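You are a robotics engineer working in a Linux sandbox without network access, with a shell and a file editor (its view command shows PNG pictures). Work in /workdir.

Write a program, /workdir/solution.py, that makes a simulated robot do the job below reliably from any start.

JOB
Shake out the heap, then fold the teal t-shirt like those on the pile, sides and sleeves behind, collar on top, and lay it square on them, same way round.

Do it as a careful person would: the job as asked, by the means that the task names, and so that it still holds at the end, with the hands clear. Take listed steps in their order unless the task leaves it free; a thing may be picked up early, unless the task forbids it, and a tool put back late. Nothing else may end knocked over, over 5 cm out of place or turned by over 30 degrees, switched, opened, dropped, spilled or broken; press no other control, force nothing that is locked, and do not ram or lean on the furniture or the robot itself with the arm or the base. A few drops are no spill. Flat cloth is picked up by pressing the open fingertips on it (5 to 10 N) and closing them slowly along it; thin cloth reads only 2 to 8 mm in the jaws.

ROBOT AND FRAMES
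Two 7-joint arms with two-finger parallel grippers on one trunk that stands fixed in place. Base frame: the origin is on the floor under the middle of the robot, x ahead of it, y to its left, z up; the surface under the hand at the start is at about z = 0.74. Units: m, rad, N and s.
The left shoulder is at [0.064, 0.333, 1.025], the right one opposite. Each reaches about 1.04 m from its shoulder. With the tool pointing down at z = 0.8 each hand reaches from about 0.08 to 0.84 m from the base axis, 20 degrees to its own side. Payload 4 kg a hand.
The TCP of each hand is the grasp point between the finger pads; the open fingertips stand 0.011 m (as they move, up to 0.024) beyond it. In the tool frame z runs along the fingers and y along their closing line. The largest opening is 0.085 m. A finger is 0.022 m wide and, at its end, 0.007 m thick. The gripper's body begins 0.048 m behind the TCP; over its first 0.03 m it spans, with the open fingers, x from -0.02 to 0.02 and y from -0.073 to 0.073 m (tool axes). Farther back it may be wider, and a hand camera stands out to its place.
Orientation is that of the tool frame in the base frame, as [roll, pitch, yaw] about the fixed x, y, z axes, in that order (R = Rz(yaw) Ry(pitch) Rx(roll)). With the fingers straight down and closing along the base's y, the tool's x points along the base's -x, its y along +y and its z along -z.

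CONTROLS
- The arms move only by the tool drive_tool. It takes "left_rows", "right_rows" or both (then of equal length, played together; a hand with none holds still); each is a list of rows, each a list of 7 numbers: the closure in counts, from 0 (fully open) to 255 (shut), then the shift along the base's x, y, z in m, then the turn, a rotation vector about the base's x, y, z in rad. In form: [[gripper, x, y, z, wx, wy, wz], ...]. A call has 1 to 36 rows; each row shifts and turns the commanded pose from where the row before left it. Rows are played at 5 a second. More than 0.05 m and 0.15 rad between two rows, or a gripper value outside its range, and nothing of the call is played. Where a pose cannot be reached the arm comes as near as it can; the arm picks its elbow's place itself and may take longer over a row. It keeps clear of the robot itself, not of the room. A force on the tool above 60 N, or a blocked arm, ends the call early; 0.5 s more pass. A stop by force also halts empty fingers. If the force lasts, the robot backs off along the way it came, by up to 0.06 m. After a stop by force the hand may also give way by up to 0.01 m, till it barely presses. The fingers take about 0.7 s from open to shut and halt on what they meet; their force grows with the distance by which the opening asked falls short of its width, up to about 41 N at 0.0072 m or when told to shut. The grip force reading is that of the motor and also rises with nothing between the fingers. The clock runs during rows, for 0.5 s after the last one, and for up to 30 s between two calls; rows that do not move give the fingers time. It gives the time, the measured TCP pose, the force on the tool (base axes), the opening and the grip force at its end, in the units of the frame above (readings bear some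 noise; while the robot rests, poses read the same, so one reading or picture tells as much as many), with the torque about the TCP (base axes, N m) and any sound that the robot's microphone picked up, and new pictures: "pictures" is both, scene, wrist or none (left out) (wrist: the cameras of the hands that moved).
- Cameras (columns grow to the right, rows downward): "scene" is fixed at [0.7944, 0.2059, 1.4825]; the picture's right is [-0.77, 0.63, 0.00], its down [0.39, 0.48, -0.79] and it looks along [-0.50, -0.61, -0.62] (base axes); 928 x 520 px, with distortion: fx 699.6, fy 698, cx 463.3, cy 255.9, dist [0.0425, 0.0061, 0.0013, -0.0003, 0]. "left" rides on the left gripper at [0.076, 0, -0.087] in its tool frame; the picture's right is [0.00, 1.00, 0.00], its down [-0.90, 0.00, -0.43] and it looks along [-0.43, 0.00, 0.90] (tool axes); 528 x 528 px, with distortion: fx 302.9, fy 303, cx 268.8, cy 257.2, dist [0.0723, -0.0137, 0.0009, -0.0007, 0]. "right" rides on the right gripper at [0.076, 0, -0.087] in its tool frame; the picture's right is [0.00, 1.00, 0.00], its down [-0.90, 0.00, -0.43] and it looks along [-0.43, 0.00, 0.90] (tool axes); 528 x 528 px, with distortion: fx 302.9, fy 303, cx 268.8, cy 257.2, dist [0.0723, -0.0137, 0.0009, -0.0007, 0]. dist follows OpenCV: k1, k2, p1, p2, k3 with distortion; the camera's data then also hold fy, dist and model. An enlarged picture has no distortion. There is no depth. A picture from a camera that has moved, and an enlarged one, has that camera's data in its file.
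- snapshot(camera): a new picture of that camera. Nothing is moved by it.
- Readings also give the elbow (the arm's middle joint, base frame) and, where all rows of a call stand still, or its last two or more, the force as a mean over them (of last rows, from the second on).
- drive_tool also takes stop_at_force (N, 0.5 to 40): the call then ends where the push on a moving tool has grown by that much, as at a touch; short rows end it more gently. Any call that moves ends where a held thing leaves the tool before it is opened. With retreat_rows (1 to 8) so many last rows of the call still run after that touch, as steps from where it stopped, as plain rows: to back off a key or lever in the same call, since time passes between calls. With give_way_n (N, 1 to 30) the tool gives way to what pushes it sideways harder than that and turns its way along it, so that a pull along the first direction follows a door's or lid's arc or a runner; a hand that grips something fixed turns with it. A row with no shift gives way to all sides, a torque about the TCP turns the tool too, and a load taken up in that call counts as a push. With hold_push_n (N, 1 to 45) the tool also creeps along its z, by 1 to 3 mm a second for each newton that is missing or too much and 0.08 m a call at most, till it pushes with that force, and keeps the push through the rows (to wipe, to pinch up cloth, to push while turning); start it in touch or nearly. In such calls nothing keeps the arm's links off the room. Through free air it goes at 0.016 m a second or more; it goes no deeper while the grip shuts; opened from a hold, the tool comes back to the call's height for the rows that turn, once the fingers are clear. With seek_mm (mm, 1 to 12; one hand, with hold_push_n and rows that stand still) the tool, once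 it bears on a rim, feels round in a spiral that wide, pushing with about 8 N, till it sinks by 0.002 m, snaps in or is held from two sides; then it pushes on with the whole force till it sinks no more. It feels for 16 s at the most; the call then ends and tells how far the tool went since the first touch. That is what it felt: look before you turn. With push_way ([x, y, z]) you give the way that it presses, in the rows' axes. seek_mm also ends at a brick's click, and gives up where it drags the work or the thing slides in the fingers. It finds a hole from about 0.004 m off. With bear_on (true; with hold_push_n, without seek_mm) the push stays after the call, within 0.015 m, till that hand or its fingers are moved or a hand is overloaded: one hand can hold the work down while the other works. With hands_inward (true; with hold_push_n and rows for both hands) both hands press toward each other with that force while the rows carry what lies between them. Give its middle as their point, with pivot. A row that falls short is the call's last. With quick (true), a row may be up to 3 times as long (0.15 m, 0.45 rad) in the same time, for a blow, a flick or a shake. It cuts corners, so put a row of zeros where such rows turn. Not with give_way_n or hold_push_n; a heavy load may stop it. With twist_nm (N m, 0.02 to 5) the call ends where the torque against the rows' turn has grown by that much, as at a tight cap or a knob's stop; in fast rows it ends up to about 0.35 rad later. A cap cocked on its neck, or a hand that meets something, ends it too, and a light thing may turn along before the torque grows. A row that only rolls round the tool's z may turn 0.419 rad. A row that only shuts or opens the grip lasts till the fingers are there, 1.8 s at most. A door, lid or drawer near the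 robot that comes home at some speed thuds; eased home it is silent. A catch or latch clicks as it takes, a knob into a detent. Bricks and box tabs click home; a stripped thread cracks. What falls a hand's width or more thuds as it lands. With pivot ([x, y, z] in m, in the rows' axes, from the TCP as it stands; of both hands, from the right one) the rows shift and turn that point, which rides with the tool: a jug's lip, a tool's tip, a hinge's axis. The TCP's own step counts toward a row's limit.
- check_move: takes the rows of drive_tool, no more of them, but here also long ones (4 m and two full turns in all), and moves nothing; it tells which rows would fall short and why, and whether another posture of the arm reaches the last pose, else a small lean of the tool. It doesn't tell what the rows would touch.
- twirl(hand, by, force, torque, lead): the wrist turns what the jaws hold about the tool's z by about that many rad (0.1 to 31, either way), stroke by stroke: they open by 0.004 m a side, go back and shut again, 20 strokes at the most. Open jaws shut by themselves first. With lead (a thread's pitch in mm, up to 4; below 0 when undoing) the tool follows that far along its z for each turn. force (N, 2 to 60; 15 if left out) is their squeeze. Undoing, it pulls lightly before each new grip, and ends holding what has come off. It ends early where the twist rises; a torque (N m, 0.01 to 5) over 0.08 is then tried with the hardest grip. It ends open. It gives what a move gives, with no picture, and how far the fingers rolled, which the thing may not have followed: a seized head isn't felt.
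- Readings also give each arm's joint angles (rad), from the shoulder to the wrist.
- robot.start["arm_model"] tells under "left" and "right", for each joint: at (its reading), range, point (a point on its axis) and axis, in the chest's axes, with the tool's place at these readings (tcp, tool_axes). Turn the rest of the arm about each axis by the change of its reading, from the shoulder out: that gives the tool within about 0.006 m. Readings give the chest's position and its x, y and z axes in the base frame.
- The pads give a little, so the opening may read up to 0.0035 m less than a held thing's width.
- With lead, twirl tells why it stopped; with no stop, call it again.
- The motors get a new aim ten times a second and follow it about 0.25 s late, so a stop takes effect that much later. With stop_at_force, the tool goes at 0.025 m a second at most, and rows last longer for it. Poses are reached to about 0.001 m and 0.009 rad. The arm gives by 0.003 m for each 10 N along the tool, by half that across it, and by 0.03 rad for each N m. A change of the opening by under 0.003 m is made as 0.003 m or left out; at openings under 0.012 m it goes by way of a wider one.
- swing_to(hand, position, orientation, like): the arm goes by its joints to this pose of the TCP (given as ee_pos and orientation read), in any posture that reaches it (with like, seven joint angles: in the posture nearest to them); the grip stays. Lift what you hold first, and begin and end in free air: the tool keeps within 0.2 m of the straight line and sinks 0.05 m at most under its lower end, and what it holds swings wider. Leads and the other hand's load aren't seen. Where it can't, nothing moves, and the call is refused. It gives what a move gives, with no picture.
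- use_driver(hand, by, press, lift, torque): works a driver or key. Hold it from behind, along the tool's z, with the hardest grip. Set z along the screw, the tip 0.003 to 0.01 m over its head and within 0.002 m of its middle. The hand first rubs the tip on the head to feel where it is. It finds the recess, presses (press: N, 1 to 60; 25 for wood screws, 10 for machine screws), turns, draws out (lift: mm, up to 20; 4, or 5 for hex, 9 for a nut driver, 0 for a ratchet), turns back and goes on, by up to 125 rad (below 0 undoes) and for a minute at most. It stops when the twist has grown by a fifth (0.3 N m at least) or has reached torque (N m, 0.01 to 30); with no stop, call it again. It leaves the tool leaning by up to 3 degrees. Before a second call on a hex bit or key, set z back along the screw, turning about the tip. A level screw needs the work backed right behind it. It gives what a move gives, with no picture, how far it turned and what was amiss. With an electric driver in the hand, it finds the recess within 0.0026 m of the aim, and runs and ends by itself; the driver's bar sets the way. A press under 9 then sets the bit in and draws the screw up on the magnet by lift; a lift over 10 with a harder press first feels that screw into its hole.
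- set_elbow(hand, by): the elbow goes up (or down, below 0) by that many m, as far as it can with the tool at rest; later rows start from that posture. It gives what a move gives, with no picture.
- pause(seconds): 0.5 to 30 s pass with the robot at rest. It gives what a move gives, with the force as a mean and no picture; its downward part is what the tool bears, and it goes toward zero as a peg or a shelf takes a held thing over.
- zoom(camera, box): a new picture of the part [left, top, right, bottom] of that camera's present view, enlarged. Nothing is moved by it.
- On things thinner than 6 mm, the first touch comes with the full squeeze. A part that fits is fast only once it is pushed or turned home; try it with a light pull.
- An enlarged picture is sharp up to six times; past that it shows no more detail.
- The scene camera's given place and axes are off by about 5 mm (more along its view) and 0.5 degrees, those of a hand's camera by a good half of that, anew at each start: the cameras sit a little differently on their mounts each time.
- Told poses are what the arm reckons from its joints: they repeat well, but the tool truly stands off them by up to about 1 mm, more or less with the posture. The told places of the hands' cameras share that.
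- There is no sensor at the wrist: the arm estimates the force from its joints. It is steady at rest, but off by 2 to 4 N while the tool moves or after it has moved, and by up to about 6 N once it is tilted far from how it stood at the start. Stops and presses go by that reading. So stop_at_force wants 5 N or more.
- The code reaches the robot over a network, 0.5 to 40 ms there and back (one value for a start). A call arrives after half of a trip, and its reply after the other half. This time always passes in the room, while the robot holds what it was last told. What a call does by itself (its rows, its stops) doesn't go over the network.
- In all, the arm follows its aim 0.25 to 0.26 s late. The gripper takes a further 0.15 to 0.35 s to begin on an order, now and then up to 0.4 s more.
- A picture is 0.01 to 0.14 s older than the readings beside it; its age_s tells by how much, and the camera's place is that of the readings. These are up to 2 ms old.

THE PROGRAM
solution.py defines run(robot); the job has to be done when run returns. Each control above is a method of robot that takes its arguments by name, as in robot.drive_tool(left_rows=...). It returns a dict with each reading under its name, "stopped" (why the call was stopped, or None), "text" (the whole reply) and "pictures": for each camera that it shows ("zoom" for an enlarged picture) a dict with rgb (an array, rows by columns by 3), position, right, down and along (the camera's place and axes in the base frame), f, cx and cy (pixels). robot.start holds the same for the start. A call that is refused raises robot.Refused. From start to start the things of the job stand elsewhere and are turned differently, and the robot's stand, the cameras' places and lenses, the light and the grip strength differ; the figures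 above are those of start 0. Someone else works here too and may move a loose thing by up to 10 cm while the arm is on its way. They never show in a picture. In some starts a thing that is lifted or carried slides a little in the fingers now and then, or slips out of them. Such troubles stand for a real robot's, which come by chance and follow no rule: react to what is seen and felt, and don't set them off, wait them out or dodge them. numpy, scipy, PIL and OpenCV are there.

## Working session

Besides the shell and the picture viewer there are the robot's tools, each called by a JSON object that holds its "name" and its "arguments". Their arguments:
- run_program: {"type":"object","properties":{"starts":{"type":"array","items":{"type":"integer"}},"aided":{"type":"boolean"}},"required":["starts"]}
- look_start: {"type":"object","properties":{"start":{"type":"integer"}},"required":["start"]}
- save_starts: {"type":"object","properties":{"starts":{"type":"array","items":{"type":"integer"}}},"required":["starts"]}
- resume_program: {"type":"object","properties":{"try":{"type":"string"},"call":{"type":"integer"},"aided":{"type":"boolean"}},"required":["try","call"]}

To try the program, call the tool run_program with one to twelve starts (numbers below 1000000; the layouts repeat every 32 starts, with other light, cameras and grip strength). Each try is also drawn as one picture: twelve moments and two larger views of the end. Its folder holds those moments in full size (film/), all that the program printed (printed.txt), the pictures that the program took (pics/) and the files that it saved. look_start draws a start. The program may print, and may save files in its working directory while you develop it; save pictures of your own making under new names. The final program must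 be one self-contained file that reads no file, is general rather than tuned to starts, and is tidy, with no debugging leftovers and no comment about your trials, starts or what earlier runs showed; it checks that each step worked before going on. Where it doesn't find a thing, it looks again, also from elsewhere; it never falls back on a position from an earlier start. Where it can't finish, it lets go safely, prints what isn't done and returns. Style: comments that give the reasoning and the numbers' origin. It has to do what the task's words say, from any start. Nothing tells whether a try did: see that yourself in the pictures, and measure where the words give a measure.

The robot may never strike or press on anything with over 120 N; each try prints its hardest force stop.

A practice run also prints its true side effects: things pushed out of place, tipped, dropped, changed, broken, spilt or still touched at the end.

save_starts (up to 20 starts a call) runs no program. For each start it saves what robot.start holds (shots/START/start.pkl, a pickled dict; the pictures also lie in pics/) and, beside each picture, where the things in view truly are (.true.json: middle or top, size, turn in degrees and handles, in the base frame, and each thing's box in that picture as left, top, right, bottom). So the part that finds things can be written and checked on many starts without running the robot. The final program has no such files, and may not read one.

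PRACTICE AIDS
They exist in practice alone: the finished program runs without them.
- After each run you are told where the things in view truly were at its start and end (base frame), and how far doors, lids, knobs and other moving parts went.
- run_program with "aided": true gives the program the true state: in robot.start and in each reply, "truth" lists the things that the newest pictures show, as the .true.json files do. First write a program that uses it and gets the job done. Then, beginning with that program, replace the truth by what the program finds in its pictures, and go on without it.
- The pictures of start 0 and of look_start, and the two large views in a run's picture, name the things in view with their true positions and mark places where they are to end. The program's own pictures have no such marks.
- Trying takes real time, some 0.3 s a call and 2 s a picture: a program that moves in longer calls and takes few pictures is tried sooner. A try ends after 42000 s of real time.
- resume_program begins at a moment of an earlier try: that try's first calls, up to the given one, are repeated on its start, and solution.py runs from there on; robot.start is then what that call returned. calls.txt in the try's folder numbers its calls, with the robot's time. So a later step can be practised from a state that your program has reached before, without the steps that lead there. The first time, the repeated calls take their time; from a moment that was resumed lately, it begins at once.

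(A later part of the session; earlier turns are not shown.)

View /workdir/v/a.png

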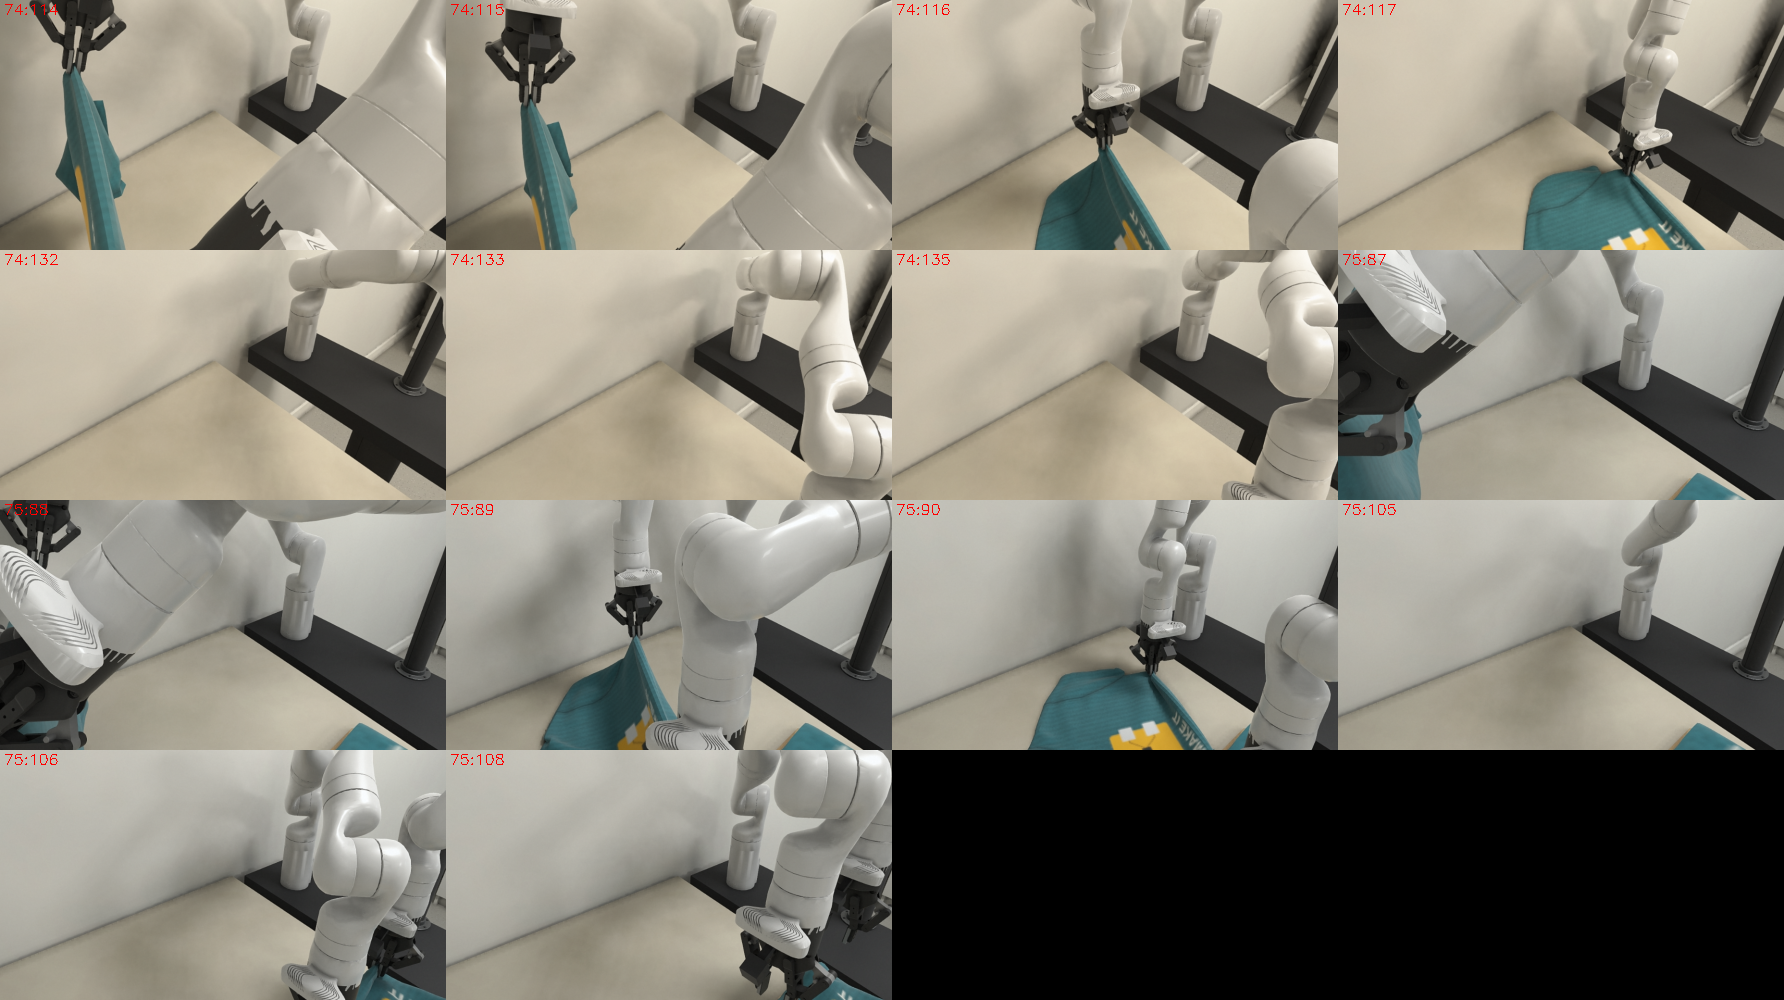

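```bash
cd /workdir; sed -n 1,420p fold.py
```

```text
"""Shake out a heaped t-shirt, fold it like those on the pile and lay it on them.

Opening.  Whatever point of a shirt is held, the cloth that hangs lowest is a hem
corner or a sleeve, and from either of those it is the other one across the
diagonal.  So the hands take the lowest tip in turn; the tip is first trailed onto
the table, where one picture gives its place.  Laid down from the diagonal, the shirt
shows the sleeve above the held hem corner, and from those two it hangs flat.

Folding.  Cloth that is lifted along a line falls into a fold on that line.  The
shirt is lifted by the cross fold, which puts the hem behind, and then by one side
fold, which puts that side and sleeve behind.  The other side goes under as the shirt
is lowered onto the pile in a zigzag.

Whenever the hands are empty they look at the shirt from above, and what they see
decides the next step, so a step that fails is done again from wherever it left off.

Lengths are in m and angles in degrees.  A garment's own axes are x towards its collar
and y to the left of that, seen from above.
"""
import time

import cv2
import numpy as np
from scipy.optimize import least_squares
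from scipy.spatial.transform import Rotation

HANDS = ('left', 'right')
OTHER = {'left': 'right', 'right': 'left'}
TABLE = 0.74
PILE_TOP = TABLE + 0.044        # a board of 0.006 and two shirts of 0.019 each

# The arm's links, from its model.  Poses are planned for the fingertips, where the
# cloth leaves the hand; they stand 0.011 to 0.024 beyond the TCP.
UPPER_ARM, FOREARM, WRIST_TO_TCP, TCP_TO_TIP = 0.42, 0.314, 0.309, 0.022
WIDE = 0.085
MOST_ROWS = 11                  # short calls, so that a lost grip is noticed soon
EMPTY = 0.0008                  # shut jaws read 0, one layer of jersey 0.0012


def mirrored(half):
    half = np.array(half, float)
    return np.vstack([half, half[::-1] * [1, -1]])


# Outlines measured in pictures from above, with the middle of the print as origin.
HEM, SEAM, COLLAR = -0.405, 0.23, 0.252
CROSS_FOLD, SIDE_FOLD = -0.113, 0.137
SHOULDER = (0.202, 0.222)
NECK = [(0.235, 0.085), (COLLAR, 0.072), (0.238, 0.04)]
SLEEVE_TIP = (0.085, 0.36)
SLEEVE = [(-0.03, SEAM), (-0.048, 0.278), SLEEVE_TIP]
SHIRT = mirrored([(HEM, SEAM), *SLEEVE, SHOULDER, *NECK])
HALVED = mirrored([(CROSS_FOLD, SEAM), *SLEEVE, SHOULDER, *NECK])
FOLDED = mirrored([(-0.109, 0.138), (0.216, 0.138), (0.228, 0.085), (0.242, 0.072), (0.23, 0.04)])
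PRINT_AREA = 0.0141             # its yellow part, in square metres
DIAGONAL = 0.77                 # from a hem corner to the far sleeve

# A hanging corner stands out of the pleats above it by only 0.015 to 0.03, and a finger is 0.022 wide.
TIP_INSET = 0.012
# Openings for a pinch: the wider, the more layers it gathers.
TIP_OPENING, SEAM_OPENING, FOLD_OPENING = 0.04, 0.05, 0.07
PUSH = 9                        # N, within the 5 to 10 that pick up flat cloth
SIDE_SPAN = 0.45
OVERLAY = 0.05
SWEEP = 0.05
# The collar's direction when spread (as the held side lies along y) and when halved.
SPREAD_TURN, HALVED_TURN = -75, -20
TIME_ALLOWED = 42000            # s of real time, after which a try is ended


class Setback(Exception):
    """A step did not work; the job goes on from whatever state that leaves."""


def band(back, front, half_width):
    """A rectangle across the garment."""
    return mirrored([(back, half_width), (front, half_width)])


def heading(angle):
    return np.array([np.cos(np.radians(angle)), np.sin(np.radians(angle))])


def bearing(vector):
    return np.degrees(np.arctan2(vector[1], vector[0]))


def wrapped(angle):
    return (angle + 180) % 360 - 180


def placed(pose, points):
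    """Points in a garment's own axes, for the garment at pose (x, y, angle)."""
    c, s = heading(pose[2])
    return np.asarray(points, float) @ [[c, s], [-s, c]] + pose[:2]


def own(pose, points):
    """The inverse of placed."""
    c, s = heading(pose[2])
    return (np.asarray(points, float) - pose[:2]) @ [[c, -s], [s, c]]


# ------------------------------------------------------------------------ vision

CELL = 0.0025
ORIGIN = np.array([0.1, -0.85])
GRID = np.stack(np.meshgrid(np.arange(400), np.arange(600), indexing='ij'), -1) * CELL + ORIGIN


def project(picture, points):
    """The pixels of base frame points."""
    p = points - np.asarray(picture['position'])
    depth = p @ picture['along']
    x, y = (p @ picture[axis] / np.maximum(depth, 1e-3) for axis in ('right', 'down'))
    x, y = np.clip(x, -1.6, 1.6), np.clip(y, -1.6, 1.6)     # the lens model ends there
    k1, k2, p1, p2, k3 = picture.get('dist', np.zeros(5))
    r2 = x * x + y * y
    gain = 1 + r2 * (k1 + r2 * (k2 + r2 * k3))
    u = (x * gain + 2 * p1 * x * y + p2 * (r2 + 2 * x * x)) * picture['f'] + picture['cx']
    v = (y * gain + 2 * p2 * x * y + p1 * (r2 + 2 * y * y)) * picture.get('fy', picture['f']) + picture['cy']
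    return u.astype(np.float32), v.astype(np.float32)


def disc(radius):
    return cv2.getStructuringElement(cv2.MORPH_ELLIPSE, (2 * round(radius / CELL) + 1,) * 2)


def area_of(outline, margin=0.0):
    """The cells that an outline covers, grown or shrunk by a margin."""
    cells = np.zeros(GRID.shape[:2], np.uint8)
    corners = (np.asarray(outline) - ORIGIN)[:, ::-1] / CELL
    cv2.fillPoly(cells, [np.round(corners).astype(np.int32)], 1)
    return (cv2.dilate if margin > 0 else cv2.erode)(cells, disc(abs(margin))) > 0


def blobs(cells, least):
    """The connected parts of at least that area, the largest first."""
    count, labels, stats, _ = cv2.connectedComponentsWithStats(cells.astype(np.uint8))
    sizes = stats[:, cv2.CC_STAT_AREA] * CELL ** 2
    return [labels == i for i in sorted(range(1, count), key=lambda i: -sizes[i]) if sizes[i] >= least]


def sample(image, points):
    """Values of a map at points between its cells."""
    at = np.clip((np.asarray(points) - ORIGIN) / CELL, 0, np.array(image.shape) - 1.001)
    i, j = at.astype(int).T
    a, b = (at % 1).T
    return ((image[i, j] * (1 - b) + image[i, j + 1] * b) * (1 - a)
            + (image[i + 1, j] * (1 - b) + image[i + 1, j + 1] * b) * a)


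def along_edges(outline, step=0.008):
    return np.vstack([np.linspace(a, b, max(1, round(np.linalg.norm(b - a) / step)), endpoint=False)
                      for a, b in zip(outline, np.roll(outline, -1, 0))])


def is_teal(rgb):
    """Red over the other two is 0.45 to 0.7 in the teal cloth, over 0.85 elsewhere."""
    red, others = rgb[..., 0], (rgb[..., 1] + rgb[..., 2]) / 2
    return (red < 0.78 * others) & (others > red + 8)


def dark_lines(rgb):
    """Where plain cloth is 8 % darker than the 0.012 around it.  The knit's stripes make only 3 %."""
    plain = cv2.erode(is_teal(rgb).astype(np.float32), disc(0.0075))
    light = np.log(rgb[..., 1] + rgb[..., 2]) * plain
    fine, broad = (cv2.GaussianBlur(light, (0, 0), cells) / (cv2.GaussianBlur(plain, (0, 0), cells) + 1e-6)
                   for cells in (1, 5))
    return (fine - broad) * plain < -0.08


class Photo:
    """A picture from an open hand, with what is needed to leave the robot out of it."""

    def __init__(self, picture, other_arm):
        self.picture = picture
        self.eye = np.asarray(picture['position'])
        self.other_arm = other_arm      # as balls: (middle, radius)
        rgb = cv2.GaussianBlur(np.asarray(picture['rgb'], np.float32), (0, 0), 0.8) + 1
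        v, u = np.indices(rgb.shape[:2])
        u, v = (u - picture['cx']) / picture['f'], (v - picture['cy']) / picture['f']
        # The open fingers reach into the picture's lower corners, the palm into its bottom.
        clear = ~((v > 0.11) & (abs(u) > 0.31) | (v > 0.55))
        self.clear = clear.astype(np.uint8)
        # Table and walls are near grey, so they give the colour cast.
        grey = clear & (rgb.min(2) > 0.62 * rgb.max(2)) & (rgb.min(2) > 60)
        cast = np.median(rgb[grey], 0) if grey.sum() > 2000 else np.ones(3)
        self.rgb = rgb / (cast / cast.mean()).astype(np.float32)


class TopView:
    """The photos merged into a map of the level plane at one height."""

    def __init__(self, photos, height):
        plane = np.dstack([GRID, np.full(GRID.shape[:2], height)])
        best = np.zeros(GRID.shape[:2])
        self.rgb = np.ones(plane.shape, np.float32)
        self.creases = np.zeros(best.shape, bool)
        for photo in photos:
            u, v = project(photo.picture, plane)
            ray = plane - photo.eye
            ray /= np.linalg.norm(ray, axis=2, keepdims=True)
            # The steepest view counts, since it shifts raised cloth the least.
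            steep = -ray[..., 2] * cv2.remap(photo.clear, u, v, cv2.INTER_NEAREST)
            for middle, radius in photo.other_arm:
                offset = middle - photo.eye
                steep[ray @ offset > np.sqrt(max(offset @ offset - radius ** 2, 0))] = 0
            seen = cv2.remap(photo.rgb, u, v, cv2.INTER_LINEAR, borderMode=cv2.BORDER_REPLICATE)
            self.rgb[steep > best] = seen[steep > best]
            self.creases[steep > best] = dark_lines(seen)[steep > best]
            best = np.maximum(best, steep)
        self.known = best > 0.5
        red, green, blue = self.rgb.transpose(2, 0, 1)
        teal = cv2.morphologyEx((self.known & is_teal(self.rgb)).astype(np.uint8), cv2.MORPH_OPEN, disc(CELL)) > 0
        # Yellow with cloth round it is the print; the white parts of that are holes to fill.
        yellow = self.known & (blue < 0.66 * green) & (red > green) & (red > 60)
        self.print = np.zeros_like(teal)
        for blob in blobs(yellow, 0.0004):
            rim = (cv2.dilate(blob.astype(np.uint8), disc(0.015)) > 0) & ~blob & self.known
            if teal[rim].mean() > 0.3:
                self.print |= blob
        cloth = cv2.morphologyEx((teal | self.print).astype(np.uint8), cv2.MORPH_CLOSE, disc(0.005))
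        contours, _ = cv2.findContours(cloth, cv2.RETR_EXTERNAL, cv2.CHAIN_APPROX_SIMPLE)
        self.cloth = (cv2.drawContours(cloth, contours, -1, 1, -1) > 0) & self.known

    def hide(self, cells):
        self.known = self.known & ~cells
        self.cloth = self.cloth & ~cells
        self.print = self.print & ~cells
        return self

    def matcher(self, outline):
        """A function that tells for a pose which points of an outline are in view, and how far from an edge."""
        bare = cv2.dilate((self.known & ~self.cloth).astype(np.uint8), disc(CELL)) > 0
        gap = cv2.distanceTransform((~(self.cloth & bare)).astype(np.uint8), cv2.DIST_L2, 5) * CELL
        known = cv2.erode(self.known.astype(np.uint8), disc(0.005)).astype(np.float32)
        points = along_edges(outline)
        return lambda pose: [sample(image, placed(np.asarray(pose), points)) for image in (known, gap)]

    def agreement(self, outline, pose, within=0.008, match=None):
        """The share of an outline that lies on the cloth's edges.  What can't be seen counts a little against it."""
        seen, gap = (match or self.matcher(outline))(pose)
        return (seen * np.clip(1.5 - gap / within, 0, 1)).sum() / (seen.sum() + 15)

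    def fit(self, outline, guesses):
        """The pose that lays an outline on the cloth's edges, and its agreement."""
        match = self.matcher(outline)
        pose = np.array(max(guesses, key=lambda guess: self.agreement(outline, guess, 0.02, match)), float)
        for scale in (0.015, 0.004):
            seen = match(pose)[0] > 0.5
            if seen.sum() > 10:
                pose = least_squares(lambda p: match(p)[1][seen], pose, loss='cauchy', f_scale=scale,
                                     x_scale=[0.01, 0.01, 3], max_nfev=40).x
        return pose, self.agreement(outline, pose, match=match)

    def search(self, outline):
        """For each turn of an outline, the place where it covers the most cloth and the least table."""
        coarse = 4
        votes = np.where(self.cloth, 1, -1).astype(np.float32) * self.known
        votes = cv2.resize(votes, None, fx=1 / coarse, fy=1 / coarse, interpolation=cv2.INTER_AREA)
        reach = int(np.linalg.norm(outline, axis=1).max() / (coarse * CELL)) + 1
        found = []
        for angle in range(-180, 180, 5):
            stencil = np.zeros((2 * reach + 1,) * 2, np.float32)
            corners = placed(np.array([0, 0, angle]), outline)[:, ::-1] / (coarse * CELL) + reach
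            cv2.fillPoly(stencil, [np.round(corners).astype(np.int32)], 1)
            score = cv2.filter2D(votes, -1, stencil, borderType=cv2.BORDER_CONSTANT)
            cell = np.array(np.unravel_index(score.argmax(), score.shape))
            found.append((score.max(), [*(ORIGIN + (cell * coarse + (coarse - 1) / 2) * CELL), angle]))
        found.sort(key=lambda entry: -entry[0])
        return [pose for score, pose in found if score >= 0.9 * found[0][0]] or [found[0][1]]

    def prints(self, turn):
        """The poses of the prints that show nearly whole.  A print is square, so its angle is the one nearest turn."""
        poses = []
        for blob in blobs(cv2.morphologyEx(self.print.astype(np.uint8), cv2.MORPH_CLOSE, disc(0.005)), 0.85 * PRINT_AREA):
            square = GRID[area_of(cv2.convexHull(GRID[blob].astype(np.float32))[:, 0])]
            # Raised to the fourth power, the corners all point one way.
            corners = (((square - square.mean(0)) @ [1, 1j]) ** 4).sum()
            poses.append(np.append(square.mean(0), turn + wrapped(np.angle(-corners, deg=True) - 4 * turn) / 4))
        return poses

    def clearance(self):
        """How far each cell lies from bare table."""
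        return cv2.distanceTransform((self.cloth | ~self.known).astype(np.uint8), cv2.DIST_L2, 5) * CELL

    def share(self, cells, outline):
        """The share of the visible area inside an outline that these cells take up."""
        inside = area_of(outline, -0.008) & self.known
        return cells[inside].sum() / max(inside.sum(), 1)

    def covered(self, outline):
        return self.share(self.cloth, outline)

    def creased(self, outline):
        return self.share(self.creases, outline)

    def extent(self, start, angle):
        """How far the cloth reaches from a point in a direction, looking no farther than 0.3."""
        steps = np.arange(0, 0.3, CELL / 2)
        return steps[sample(self.cloth, start + np.outer(steps, heading(angle))) > 0.5].max(initial=0)


def find_pile(photos, before):
    """The pose of the pile's top shirt.  Where it is hidden or has not clearly moved, the pose from before."""
    view = TopView(photos, PILE_TOP)
    for pose in view.prints(0):
        # The print gives the pose, since the lower shirt blurs the outline; that tells where the collar is.
        agreement, pose = max((view.agreement(FOLDED, pose + [0, 0, turn], 0.012), (*pose[:2], pose[2] + turn))
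                              for turn in (0, 90, 180, -90))
        whole = view.known[area_of(placed(pose, band(-0.075, 0.075, 0.075)))].all()
        moved = before is None or (np.hypot(*(pose - before)[:2]) < 0.13
                                   and agreement > view.agreement(FOLDED, before, 0.012) + 0.04)
        if whole and moved and agreement > 0.6:
            return np.array(pose)
    return before


def find_wall(photo, pile):
    """The y of the wall on the right: the longest straight step in colour that runs along x."""
    view = TopView([photo], TABLE)
    view.hide(cv2.dilate(view.cloth.astype(np.uint8), disc(0.03)) > 0)
    colour = cv2.GaussianBlur(np.log(view.rgb), (0, 0), 1)
    usable = cv2.erode(view.known.astype(np.uint8), disc(0.015)) > 0
    usable &= (abs(GRID[..., 0] - pile[0] - 0.25) < 0.3) & (abs(GRID[..., 1] - pile[1] + 0.7) < 0.17)
    # Shadows change the brightness gradually and leave the tint, so the tint weighs more.
    step = np.roll(colour, 2, 1) - np.roll(colour, -2, 1)
    step = np.dstack([step.mean(2), 4 * (step[..., 0] - step[..., 2])]) * usable[..., None]
    strength = np.linalg.norm(step.sum(0), axis=1) / (usable.sum(0) + 30)
    return GRID[0, strength.argmax(), 1] if strength.max() > 0.04 else None


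# ------------------------------------------------------------------------ motion

def spot(xy, z, yaw, tilt=0.0):
    """A waypoint: the fingertips' place, the camera's side, and the outward tilt that is wanted."""
    return np.array([xy[0], xy[1], z, yaw, tilt], float)


class Arms:
    """Moves the hands along waypoints and watches what they hold."""

    def __init__(self, robot):
        self.robot = robot
        self.state = dict(robot.start)
        chest = np.array(self.state['chest position'])
        self.shoulder = {hand: chest + self.state['arm_model'][hand]['point'][1] for hand in HANDS}
        self.opening = dict.fromkeys(HANDS, WIDE)
        self.holding = set()
        self.at = {}

    def call(self, name, **arguments):
        try:
            reply = getattr(self.robot, name)(**arguments)
        except self.robot.Refused as refusal:
            reply = dict(self.robot.pause(seconds=0.5), stopped=f'refused: {refusal}')
        self.state.update(reply)
        return reply

    def tcp(self, hand):
        return np.array(self.state[hand + '_ee_pos']), Rotation.from_euler('xyz', self.state[hand + '_orientation'])

    def tip(self, hand):
        position, turn = self.tcp(hand)
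        return position + turn.apply([0, 0, TCP_TO_TIP])

    def outward(self, hand, xy):
        return bearing(np.asarray(xy) - self.shoulder[hand][:2])

    def facing(self, hand, xy, z, tilt=0.0):
        """A waypoint with the camera on the far side, where the wrist is in the middle of its range."""
        return spot(xy, z, self.outward(hand, xy), tilt)

    def pose(self, hand, point):
        """The TCP pose for a waypoint.  The tool tilts in the arm's plane, as little as the joints allow."""
        offset = point[:3] - self.shoulder[hand]
        tilt = np.radians(np.arange(-25, 95, 0.25))
        out = np.hypot(*offset[:2]) - (WRIST_TO_TCP + TCP_TO_TIP) * np.sin(tilt)
        up = offset[2] + (WRIST_TO_TCP + TCP_TO_TIP) * np.cos(tilt)
        span = np.hypot(out, up)
        forearm = np.arctan2(out, up) + np.arccos(
            np.clip((span ** 2 + FOREARM ** 2 - UPPER_ARM ** 2) / (2 * span * FOREARM), -1, 1))
        # The elbow allows spans from 0.24 to 0.73 and the wrist bends by 2.04 rad; keep some reserve.
        beyond = (np.maximum(span - 0.70, 0) + np.maximum(0.26 - span, 0)
                  + 0.2 * np.maximum(np.pi - tilt - forearm - 1.92, 0))
        tilt = tilt[np.argmin(100 * beyond + abs(tilt - np.radians(point[4])))]
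        axis = np.append(heading(bearing(offset) - 90), 0)
        turn = Rotation.from_rotvec(axis * tilt) * Rotation.from_euler('xz', [180, point[3]], degrees=True)
        return point[:3] - turn.apply([0, 0, TCP_TO_TIP]), turn

    def row(self, hand, shift=(0, 0, 0), turn=(0, 0, 0)):
        return [float(value) for value in (255 * max(1 - self.opening[hand] / WIDE, 0), *shift, *turn)]

    def drive(self, rows, **options):
        return self.call('drive_tool', **{hand + '_rows': rows[hand] for hand in rows}, **options)

    def check_hold(self):
        lost = {hand for hand in self.holding if self.state[hand + '_width'] < EMPTY}
        self.holding -= lost
        if lost:
            raise Setback('no cloth in the %s hand' % ' and '.join(sorted(lost)))

    def move(self, paths, speed=0.25):
        """Take each hand through its waypoints; the hands reach their nth waypoints together."""
        track = {hand: [self.at[hand]] for hand in paths}
        for leg in range(max(map(len, paths.values()))):
            ends = {hand: (track[hand][-1], path[min(leg, len(path) - 1)]) for hand, path in paths.items()}
            length = max(np.linalg.norm((b - a)[:3]) for a, b in ends.values())
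            for count in range(int(length / (0.2 * speed) + 1), 80):
                points = {hand: np.linspace(a, b, count + 1) for hand, (a, b) in ends.items()}
                turns = [Rotation.concatenate([self.pose(hand, p)[1] for p in points[hand]]) for hand in paths]
                if max((turn[1:] * turn[:-1].inv()).magnitude().max() for turn in turns) < 0.28:
                    break
            for hand in paths:
                track[hand] += list(points[hand][1:])
        done, last, stops = 0, len(track[hand]) - 1, 0
        while done < last:
            upto = done + int(np.ceil((last - done) / np.ceil((last - done) / MOST_ROWS)))
            rows = {}
```

```bash
cd /workdir; sed -n 420,780p fold.py
```

```text
            rows = {}
            for hand in paths:
                poses = [self.tcp(hand)] + [self.pose(hand, p) for p in track[hand][done + 1:upto + 1]]
                rows[hand] = [self.row(hand, q - p, (s * r.inv()).as_rotvec())
                              for (p, r), (q, s) in zip(poses, poses[1:])]
            steps = np.vstack(list(rows.values()))
            quick = (np.linalg.norm(steps[:, 1:4], axis=1).max() > 0.0499
                     or np.linalg.norm(steps[:, 4:], axis=1).max() > 0.1499)
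            stopped = self.drive(rows, quick=bool(quick))['stopped']
            misses = [sum(np.linalg.norm(track[hand][i][:3] - self.tip(hand)) for hand in paths)
                      for i in range(done + 1, upto + 1)]
            # A row that can't be reached also ends a call, without counting as a stop.
            stopped = stopped or misses[-1] > 0.03 and 'a hand fell short of its aim'
            done = done + 1 + int(np.argmin(misses)) if stopped else upto
            stops += bool(stopped)
            for hand in paths:
                self.at[hand] = np.append(self.tip(hand), track[hand][done][3:]) if stopped else track[hand][done]
            self.check_hold()
            if stopped and (stops > 3 or 'force' in stopped or 'block' in stopped):
                raise Setback(stopped)

    def still(self, hands, rows=1, **options):
        """Work the fingers or press, with no shift of the hands' own."""
        return self.drive({hand: [self.row(hand)] * rows for hand in hands}, **options)['stopped']

    def open(self, hands, opening=WIDE):
        """The fingers open with the next rows."""
        self.opening.update(dict.fromkeys(hands, opening))
        self.holding -= set(hands)

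    def shut(self, hands):
        """Shut the fingers and check that they hold cloth."""
        self.opening.update(dict.fromkeys(hands, 0))
        for _ in range(3):
            self.still(hands)
            if max(self.state[hand + '_width'] for hand in hands) < 0.011:
                break
        self.holding |= set(hands)
        self.check_hold()

    def pinch(self, targets, opening, unsure=0.0):
        """Pick up flat cloth: press the open fingertips on it at the targets and close them along it.

        Where something may stand higher than the targets, by unsure, the hands feel their way down.
        """
        self.opening.update(dict.fromkeys(targets, opening))
        paths = {}
        for hand, point in targets.items():
            # The fingertips draw back as they open, and tilted ones touch with an edge first.
            slant = np.linalg.norm(self.pose(hand, point)[1].apply([0, 0, 1])[:2])
            gap = 0.0105 - 0.013 * (opening / WIDE) ** 2 + 0.011 * slant + unsure
            paths[hand] = [point + [0, 0, gap + height, 0, 0] for height in (0.08, 0.04, 0.012, 0)]
        self.move(paths, 0.4)
        if unsure:
            count = int(unsure / 0.03) + 1
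            self.drive({hand: [self.row(hand, (0, 0, -unsure / count))] * count for hand in targets}, stop_at_force=7)
        press = dict(hold_push_n=PUSH, push_way=[0, 0, -1])
        for _ in range(8):
            self.still(targets, 4, **press)
            if min(self.state[hand + '_contact_force'][2] for hand in targets) < PUSH - 3.5:
                continue
            self.opening.update({hand: min(0.013, self.opening[hand]) for hand in targets})
            if not self.still(targets, 1, **press):
                break
            # Fingers that stick and slip read as a dropped thing; press again from where they stand.
            self.opening.update({hand: max(self.state[hand + '_width'], 0.013) for hand in targets})
        else:
            raise Setback('the fingers found nothing to press on')
        for hand in targets:
            self.at[hand] = np.append(self.tip(hand), self.at[hand][3:])
        self.shut(targets)

    def release(self, hands, sweep=(0, 0)):
        """Open only a little, so that the fingers don't push the cloth about, move by sweep and rise."""
        self.open(hands, 0.035)
        self.still(hands)
        heights = (0, 0.1) if any(sweep) else (0.1,)
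        self.move({hand: [self.at[hand] + [*sweep, height, 0, 0] for height in heights] for hand in hands})

    def shake(self, hands):
        stroke = np.array([0, 0, 0.1, 0, 0])
        self.move({hand: [self.at[hand] - stroke, self.at[hand]] * 2 + [self.at[hand]] * 2 for hand in hands}, 0.55)

    def photo(self, hand, picture=None):
        other = OTHER[hand]
        tcp, turn = self.tcp(other)
        joints = [self.shoulder[other], np.array(self.state[other + '_elbow']),
                  tcp - turn.apply([0, 0, WRIST_TO_TCP]), tcp - turn.apply([0, 0, 0.02])]
        balls = [(point, 0.06) for a, b in zip(joints, joints[1:]) for point in np.linspace(a, b, 10)]
        balls += [(tcp + turn.apply(place), 0.05) for place in ([0.08, 0, -0.11], [0, 0.04, -0.06], [0, -0.04, -0.06])]
        return Photo(picture or self.call('snapshot', camera=hand)['pictures'][hand], balls)

    def swing(self, hand, point, inward=0.0):
        """Go by the joints into the working posture: elbow up, or turned inward by so many rad.

        Rows let the elbow drift, by 0.1 sideways when the hand makes half a turn.
        """
        position, turn = self.pose(hand, point)
        self.call('swing_to', hand=hand, position=position.tolist(), orientation=turn.as_euler('xyz').tolist(),
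                  like=[inward, 0.3, inward, 1.2, 0, 1.2, 0])
        self.at[hand] = np.append(self.tip(hand), point[3:])

    def unpark(self, points):
        """From the start posture, which has the cameras on the near side, to the working one."""
        rows = {}
        for hand, y in zip(HANDS, (0.15, -0.26)):
            # Half a turn swings the camera past the hand's right, so first get clear of the wall.
            shift = (np.array([0.45, y, 1.15]) - self.tcp(hand)[0]) / 8
            rows[hand] = [self.row(hand, shift)] * 8
        self.drive(rows, quick=True)
        for hand, point in points.items():
            self.swing(hand, point)


# ----------------------------------------------------------------------- the job

class Job:
    def __init__(self, robot):
        self.arms = Arms(robot)
        self.began = time.monotonic()
        self.photos = []
        self.pile = None        # pose of the print on the pile's top shirt
        self.wall = None        # y of the wall
        self.right = None       # y where the working strip ends on the wall's side
        self.near = None        # x where it ends on the robot's side
        self.hang = DIAGONAL    # how far the shirt is expected to hang from the hand that holds it
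        self.lays = 0           # how often it has been spread since it was shaken out
        self.on_pile = False

    def time_used(self):
        return (time.monotonic() - self.began) / TIME_ALLOWED

    # -- looking

    def lookouts(self):
        """Both cameras about 0.65 above the table, one over the pile and one over the strip beside it."""
        left, right = (0.2, -0.25) if self.right is None else (self.pile[1], self.right + 0.26)
        return {'left': spot((0.5, left), 1.25, 0, 15), 'right': spot((0.53, right), 1.28, 0, 17)}

    def look(self):
        arms = self.arms
        arms.open(HANDS)
        # Outward first: rising close to the shoulder would throw the elbow round.
        arms.move({hand: [spot(lookout, min(arms.at[hand][2] + 0.15, lookout[2]), 0, 5)]
                   for hand, lookout in self.lookouts().items()}, 0.45)
        for hand, lookout in self.lookouts().items():
            arms.swing(hand, lookout)
        self.take_photos()

    def take_photos(self):
        self.photos = [self.arms.photo(hand) for hand in HANDS]

    def survey(self):
        """Find the pile and the wall, which bound the strip of table that is free to work on."""
        arms = self.arms
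        arms.unpark(self.lookouts())
        for xy in (None, (0.42, 0.05), (0.42, 0.35), (0.62, 0.2)):
            if xy:
                arms.move({'left': [spot(xy, 1.2, 0, 15)]}, 0.4)
            self.take_photos()
            self.pile = find_pile(self.photos, None)
            if self.pile is not None:
                break
        else:
            raise LookupError('the pile of folded shirts was not found')
        wall = find_wall(self.photos[1], self.pile)
        # If it isn't seen, allow no more room than the shirt needs.
        self.wall = self.pile[1] - 0.66 if wall is None else wall
        # Farther from the pile than 0.70 the left arm could not help.
        self.right = max(self.wall, self.pile[1] - 0.70)
        # The pile stands at the table's edge, and the hands come no nearer than 0.26.
        self.near = max(0.26, self.pile[0] - 0.17)

    def pile_area(self, margin):
        """The pile with its board and the shirt below, which stand out by up to 0.015."""
        return area_of(placed(self.pile, band(-0.12, 0.27, 0.153)), margin)

    def by_pile(self, xy, margin):
        return sample(self.pile_area(margin), [xy])[0] > 0.5

    def shirt_view(self, photos, height=TABLE + 0.004):
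        """The map without the pile, which has the shirt's colour, and with the shirt as its only cloth."""
        view = TopView(photos, height).hide(self.pile_area(0.015))
        # Seen at a slant, the pile's top also hides or mimics cloth beside it.
        corners = np.c_[placed(self.pile, band(-0.12, 0.26, 0.15)), np.full(4, PILE_TOP)]
        for photo in photos:
            stretch = (photo.eye[2] - height) / (photo.eye[2] - PILE_TOP)
            view.hide(area_of((photo.eye + (corners - photo.eye) * stretch)[:, :2], 0.005))
        parts = blobs(view.cloth, 0.004)
        if not parts:
            raise Setback('the shirt is not in view')
        return view.hide(view.cloth & ~parts[0])

    def find_shirt(self):
        """The map of the shirt, or None if it lies on the pile."""
        for shift in (None, (0.17, 0.1), (-0.08, 0.15)):
            if shift:
                self.arms.move({hand: [lookout + [*shift, 0, 0, 0]] for hand, lookout in self.lookouts().items()}, 0.4)
                self.photos += [self.arms.photo(hand) for hand in HANDS]
            try:
                return self.shirt_view(self.photos)
            except Setback:
                pass
        if not self.flaw():
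            raise LookupError('the shirt is nowhere on the table')

    def pinchable(self, view, margin):
        """The points of cloth, that far from its edge, where the open fingers have room and table under them."""
        room = ~self.pile_area(0.025) & (GRID[..., 1] > self.wall + 0.085) & (GRID[..., 0] > self.near)
        points = GRID[view.cloth & room & (view.clearance() > margin)]
        if not len(points):
            raise Setback('no part of the shirt can be pinched')
        return points

    def nearest(self, view, xy, margin):
        points = self.pinchable(view, margin)
        return points[np.linalg.norm(points - xy, axis=1).argmin()]

    def tip_hold(self, view, direction, inset):
        """The point that far inside the tip of cloth that reaches farthest in a direction."""
        points = GRID[cv2.morphologyEx(view.cloth.astype(np.uint8), cv2.MORPH_OPEN, disc(CELL)) > 0]
        tip = points[np.argmax(points @ direction)]
        # Half-way round a small arc about the tip lies the middle of the cloth behind it.
        arc = points[abs(np.linalg.norm(points - tip, axis=1) - 0.02) < CELL]
        return self.nearest(view, tip + inset * heading(bearing(arc.mean(0) - tip if len(arc) else -direction)), 0)

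    # -- taking hold

    def pinch(self, targets, opening):
        """Near the pile a finger might come down on its edge."""
        near_pile = any(self.by_pile(point[:2], 0.05) for point in targets.values())
        self.arms.pinch(targets, opening, PILE_TOP - TABLE if near_pile else 0)

    def take_tip(self, hand, direction, watch):
        """Look from watch and pinch the tip that reaches farthest in a direction; after a miss, a little deeper."""
        arms = self.arms
        for misses in range(3):
            arms.open([hand])
            if np.linalg.norm(arms.at[hand] - watch) > 0.01:
                arms.move({hand: [watch]}, 0.4)
            xy = self.tip_hold(self.shirt_view([arms.photo(hand)], TABLE + 0.006), direction, TIP_INSET + 0.01 * misses)
            if OTHER[hand] in arms.holding and np.linalg.norm(xy - arms.at[OTHER[hand]][:2]) < 0.19:
                raise Setback('the tip lies too close to the hand that holds the shirt')
            try:
                return self.pinch({hand: arms.facing(hand, xy, TABLE)}, TIP_OPENING + 0.008 * misses)
            except Setback:
                if misses == 2:
                    raise

    def waiting(self):
        """Where each hand is out of the other's way."""
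        return {'left': [spot((0.5, self.pile[1] + 0.08), 1.15, -30, 15)],
                'right': [spot((0.68, self.right + 0.11), 1.15, 0, 15)]}

    def grasp(self):
        """The right hand takes the shirt from the table, however it lies."""
        arms = self.arms

        def thickest(view):
            # The open hand is 0.073 wide on either side.
            depth = view.clearance() * view.cloth * np.where(GRID[..., 1] < self.wall + 0.11, 1e-3, 1)
            return np.maximum(GRID[depth > 0.9 * depth.max()].mean(0), [0.3, self.wall + 0.11])

        view = self.shirt_view(self.photos, TABLE + 0.06)
        if view.cloth.sum() * CELL ** 2 < 0.06:
            # Look again from close by, since the heap may have been moved meanwhile.
            arms.move({**self.waiting(), 'right': [arms.facing('right', thickest(view), 1.02, 20)]}, 0.4)
            xy = thickest(self.shirt_view([arms.photo('right')], TABLE + 0.06))
            # So small a heap stands about 0.14 high: shut the fingers in its top layers.
            arms.move({'right': [arms.facing('right', xy, TABLE + height) for height in (0.18, 0.08)]}, 0.3)
            try:
                # From a point inside its outline a shirt hangs by about 0.56.
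                self.hang = 0.56
                return arms.shut(['right'])
            except Setback:
                self.look()
        # A shirt that lies loose is taken by the part that stands out most, so that one corner hangs lowest.
        view = self.shirt_view(self.photos)
        points, middle = self.pinchable(view, 0.01), GRID[view.cloth].mean(0)
        reach = np.linalg.norm(points - arms.shoulder['right'][:2], axis=1)
        xy = points[np.argmax(np.linalg.norm(points - middle, axis=1) - 3 * np.maximum(reach - 0.88, 0))]
        watch = arms.facing('right', np.maximum(xy - [0.05, 0], [0.42, self.wall + 0.12]), 1.05, 15)
        arms.move({**self.waiting(), 'right': [watch]}, 0.4)
        self.hang = DIAGONAL
        self.take_tip('right', heading(bearing(xy - middle)), watch)

    def take_off_pile(self):
        """The right hand takes the shirt back, by the collar if that shows: no other layer lies under it."""
        arms = self.arms
        poses = TopView(self.photos[:1], PILE_TOP + 0.02).prints(self.pile[2])
        xy = placed(poses[0], (0.228, -0.06)) if poses else placed(self.pile, (0.07, 0))
        arms.move({'left': [spot((0.5, self.pile[1] + 0.2), 1.2, -30, 15)],
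                   'right': [arms.facing('right', xy - [0.1, 0.15], 1.05)]}, 0.4)
        self.hang = DIAGONAL
        arms.pinch({'right': arms.facing('right', xy, PILE_TOP - 0.01)}, SEAM_OPENING, 0.07)
        self.on_pile = False

    # -- shaking out

    def trail(self, holder):
        """Shake the shirt and trail it onto the table; the other hand takes the tip that hung lowest.
        Tells whether the two hands now hold the ends of a diagonal."""
        arms, taker = self.arms, OTHER[holder]
        # Each arm draws away from the robot and off to its own side, which leaves the tip free.
        x, y, angle = {'left': (0.47, 0.34, 27), 'right': (0.53, 0.47, -44)}[holder]
        start, way = np.array([x, self.right + y]), heading(angle)
        arms.open([taker])
        arms.move({taker: self.waiting()[taker],
                   holder: [arms.facing(holder, (arms.at[holder][:2] + start) / 2, 1.15, 20)]}, 0.3)
        arms.move({holder: [arms.facing(holder, start, TABLE + max(self.hang, 0.66) + 0.08)]}, 0.35)
        arms.shake([holder])
        # The tip must touch down moving, or the cloth would settle on top of it.  Friction then holds
        # the trailing cloth in a catenary, so the hand goes on sideways farther than down.
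        path = [arms.facing(holder, start + distance * way, TABLE + max(self.hang - drop, 0.1))
                for distance, drop in ((0.02, -0.03), (0.2, 0.07), (0.48, 0.32))]
        watch = arms.facing(taker, start + 0.09 * way, 1.05, 20)
        arms.move({holder: path, taker: [arms.at[taker]] * 2 + [watch]})
        # If the shirt was too short to reach the table, the next trail has to go lower.
        whole, self.hang = self.hang == DIAGONAL, self.hang - 0.15
        self.take_tip(taker, -way, watch)
        self.hang = DIAGONAL
        # Only the whole diagonal touches down early enough to lie this far behind the hand.
        behind = np.linalg.norm(self.span()[:2])
        print(f'tip {behind:.3f} behind')
        if whole and behind > 0.265 and holder in arms.holding:
            return True
        arms.open([holder])
        return False

    def span(self):
        return self.arms.at['left'][:3] - self.arms.at['right'][:3]

    def carry(self, line, speed=0.25):
        """Move the held line; each entry gives the right hand's xy, the bearing of the left hand from
        it, and the height.  Both hands turn with the line, and their distance stays."""
        arms, span = self.arms, self.span()
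        paths = {hand: [] for hand in HANDS}
        for xy, angle, height in line:
            for hand, distance in zip(HANDS, (np.linalg.norm(span), 0)):
                at = xy + distance * heading(angle)
                z = max(TABLE + height, PILE_TOP + 0.02 if self.by_pile(at, 0.04) else 0)
                paths[hand].append(spot(at, z, arms.at[hand][3] + wrapped(angle - bearing(span))))
        arms.move(paths, speed)

    def lay(self, span, depth, y, end):
        """Lift the shirt by both hands, span apart, so that it hangs by depth, shake it and draw it flat
        onto the table.  The right hand goes along y and ends at x = end, with the shirt behind it."""
        arms = self.arms
        # Cloth doesn't slide, so the draw must be as long as the hang and the bend where it lands,
        # as far as the left arm reaches and the table's depth of 0.8 allows.
        shoulder = arms.shoulder['left']
        reach = shoulder[0] + np.sqrt(1.03 ** 2 - (y + span - shoulder[1]) ** 2 - (TABLE + depth - shoulder[2]) ** 2)
        far = min(end + depth + 0.04, reach, self.near + 0.7)
        paths = {}
        for hand, offset in zip(HANDS, (span, 0)):
            top = spot((min(far, 0.82), y + offset), TABLE + depth + 0.1, -10)
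            paths[hand] = [arms.at[hand] * 0.7 + top * 0.3 + [0, 0, 0.05, 0, 0], top]
        arms.move(paths, 0.35)
        arms.shake(HANDS)
        self.carry([((far, y), 90, depth + 0.01)])
        self.carry([((far + share * (end - far), y), 90, height)
```

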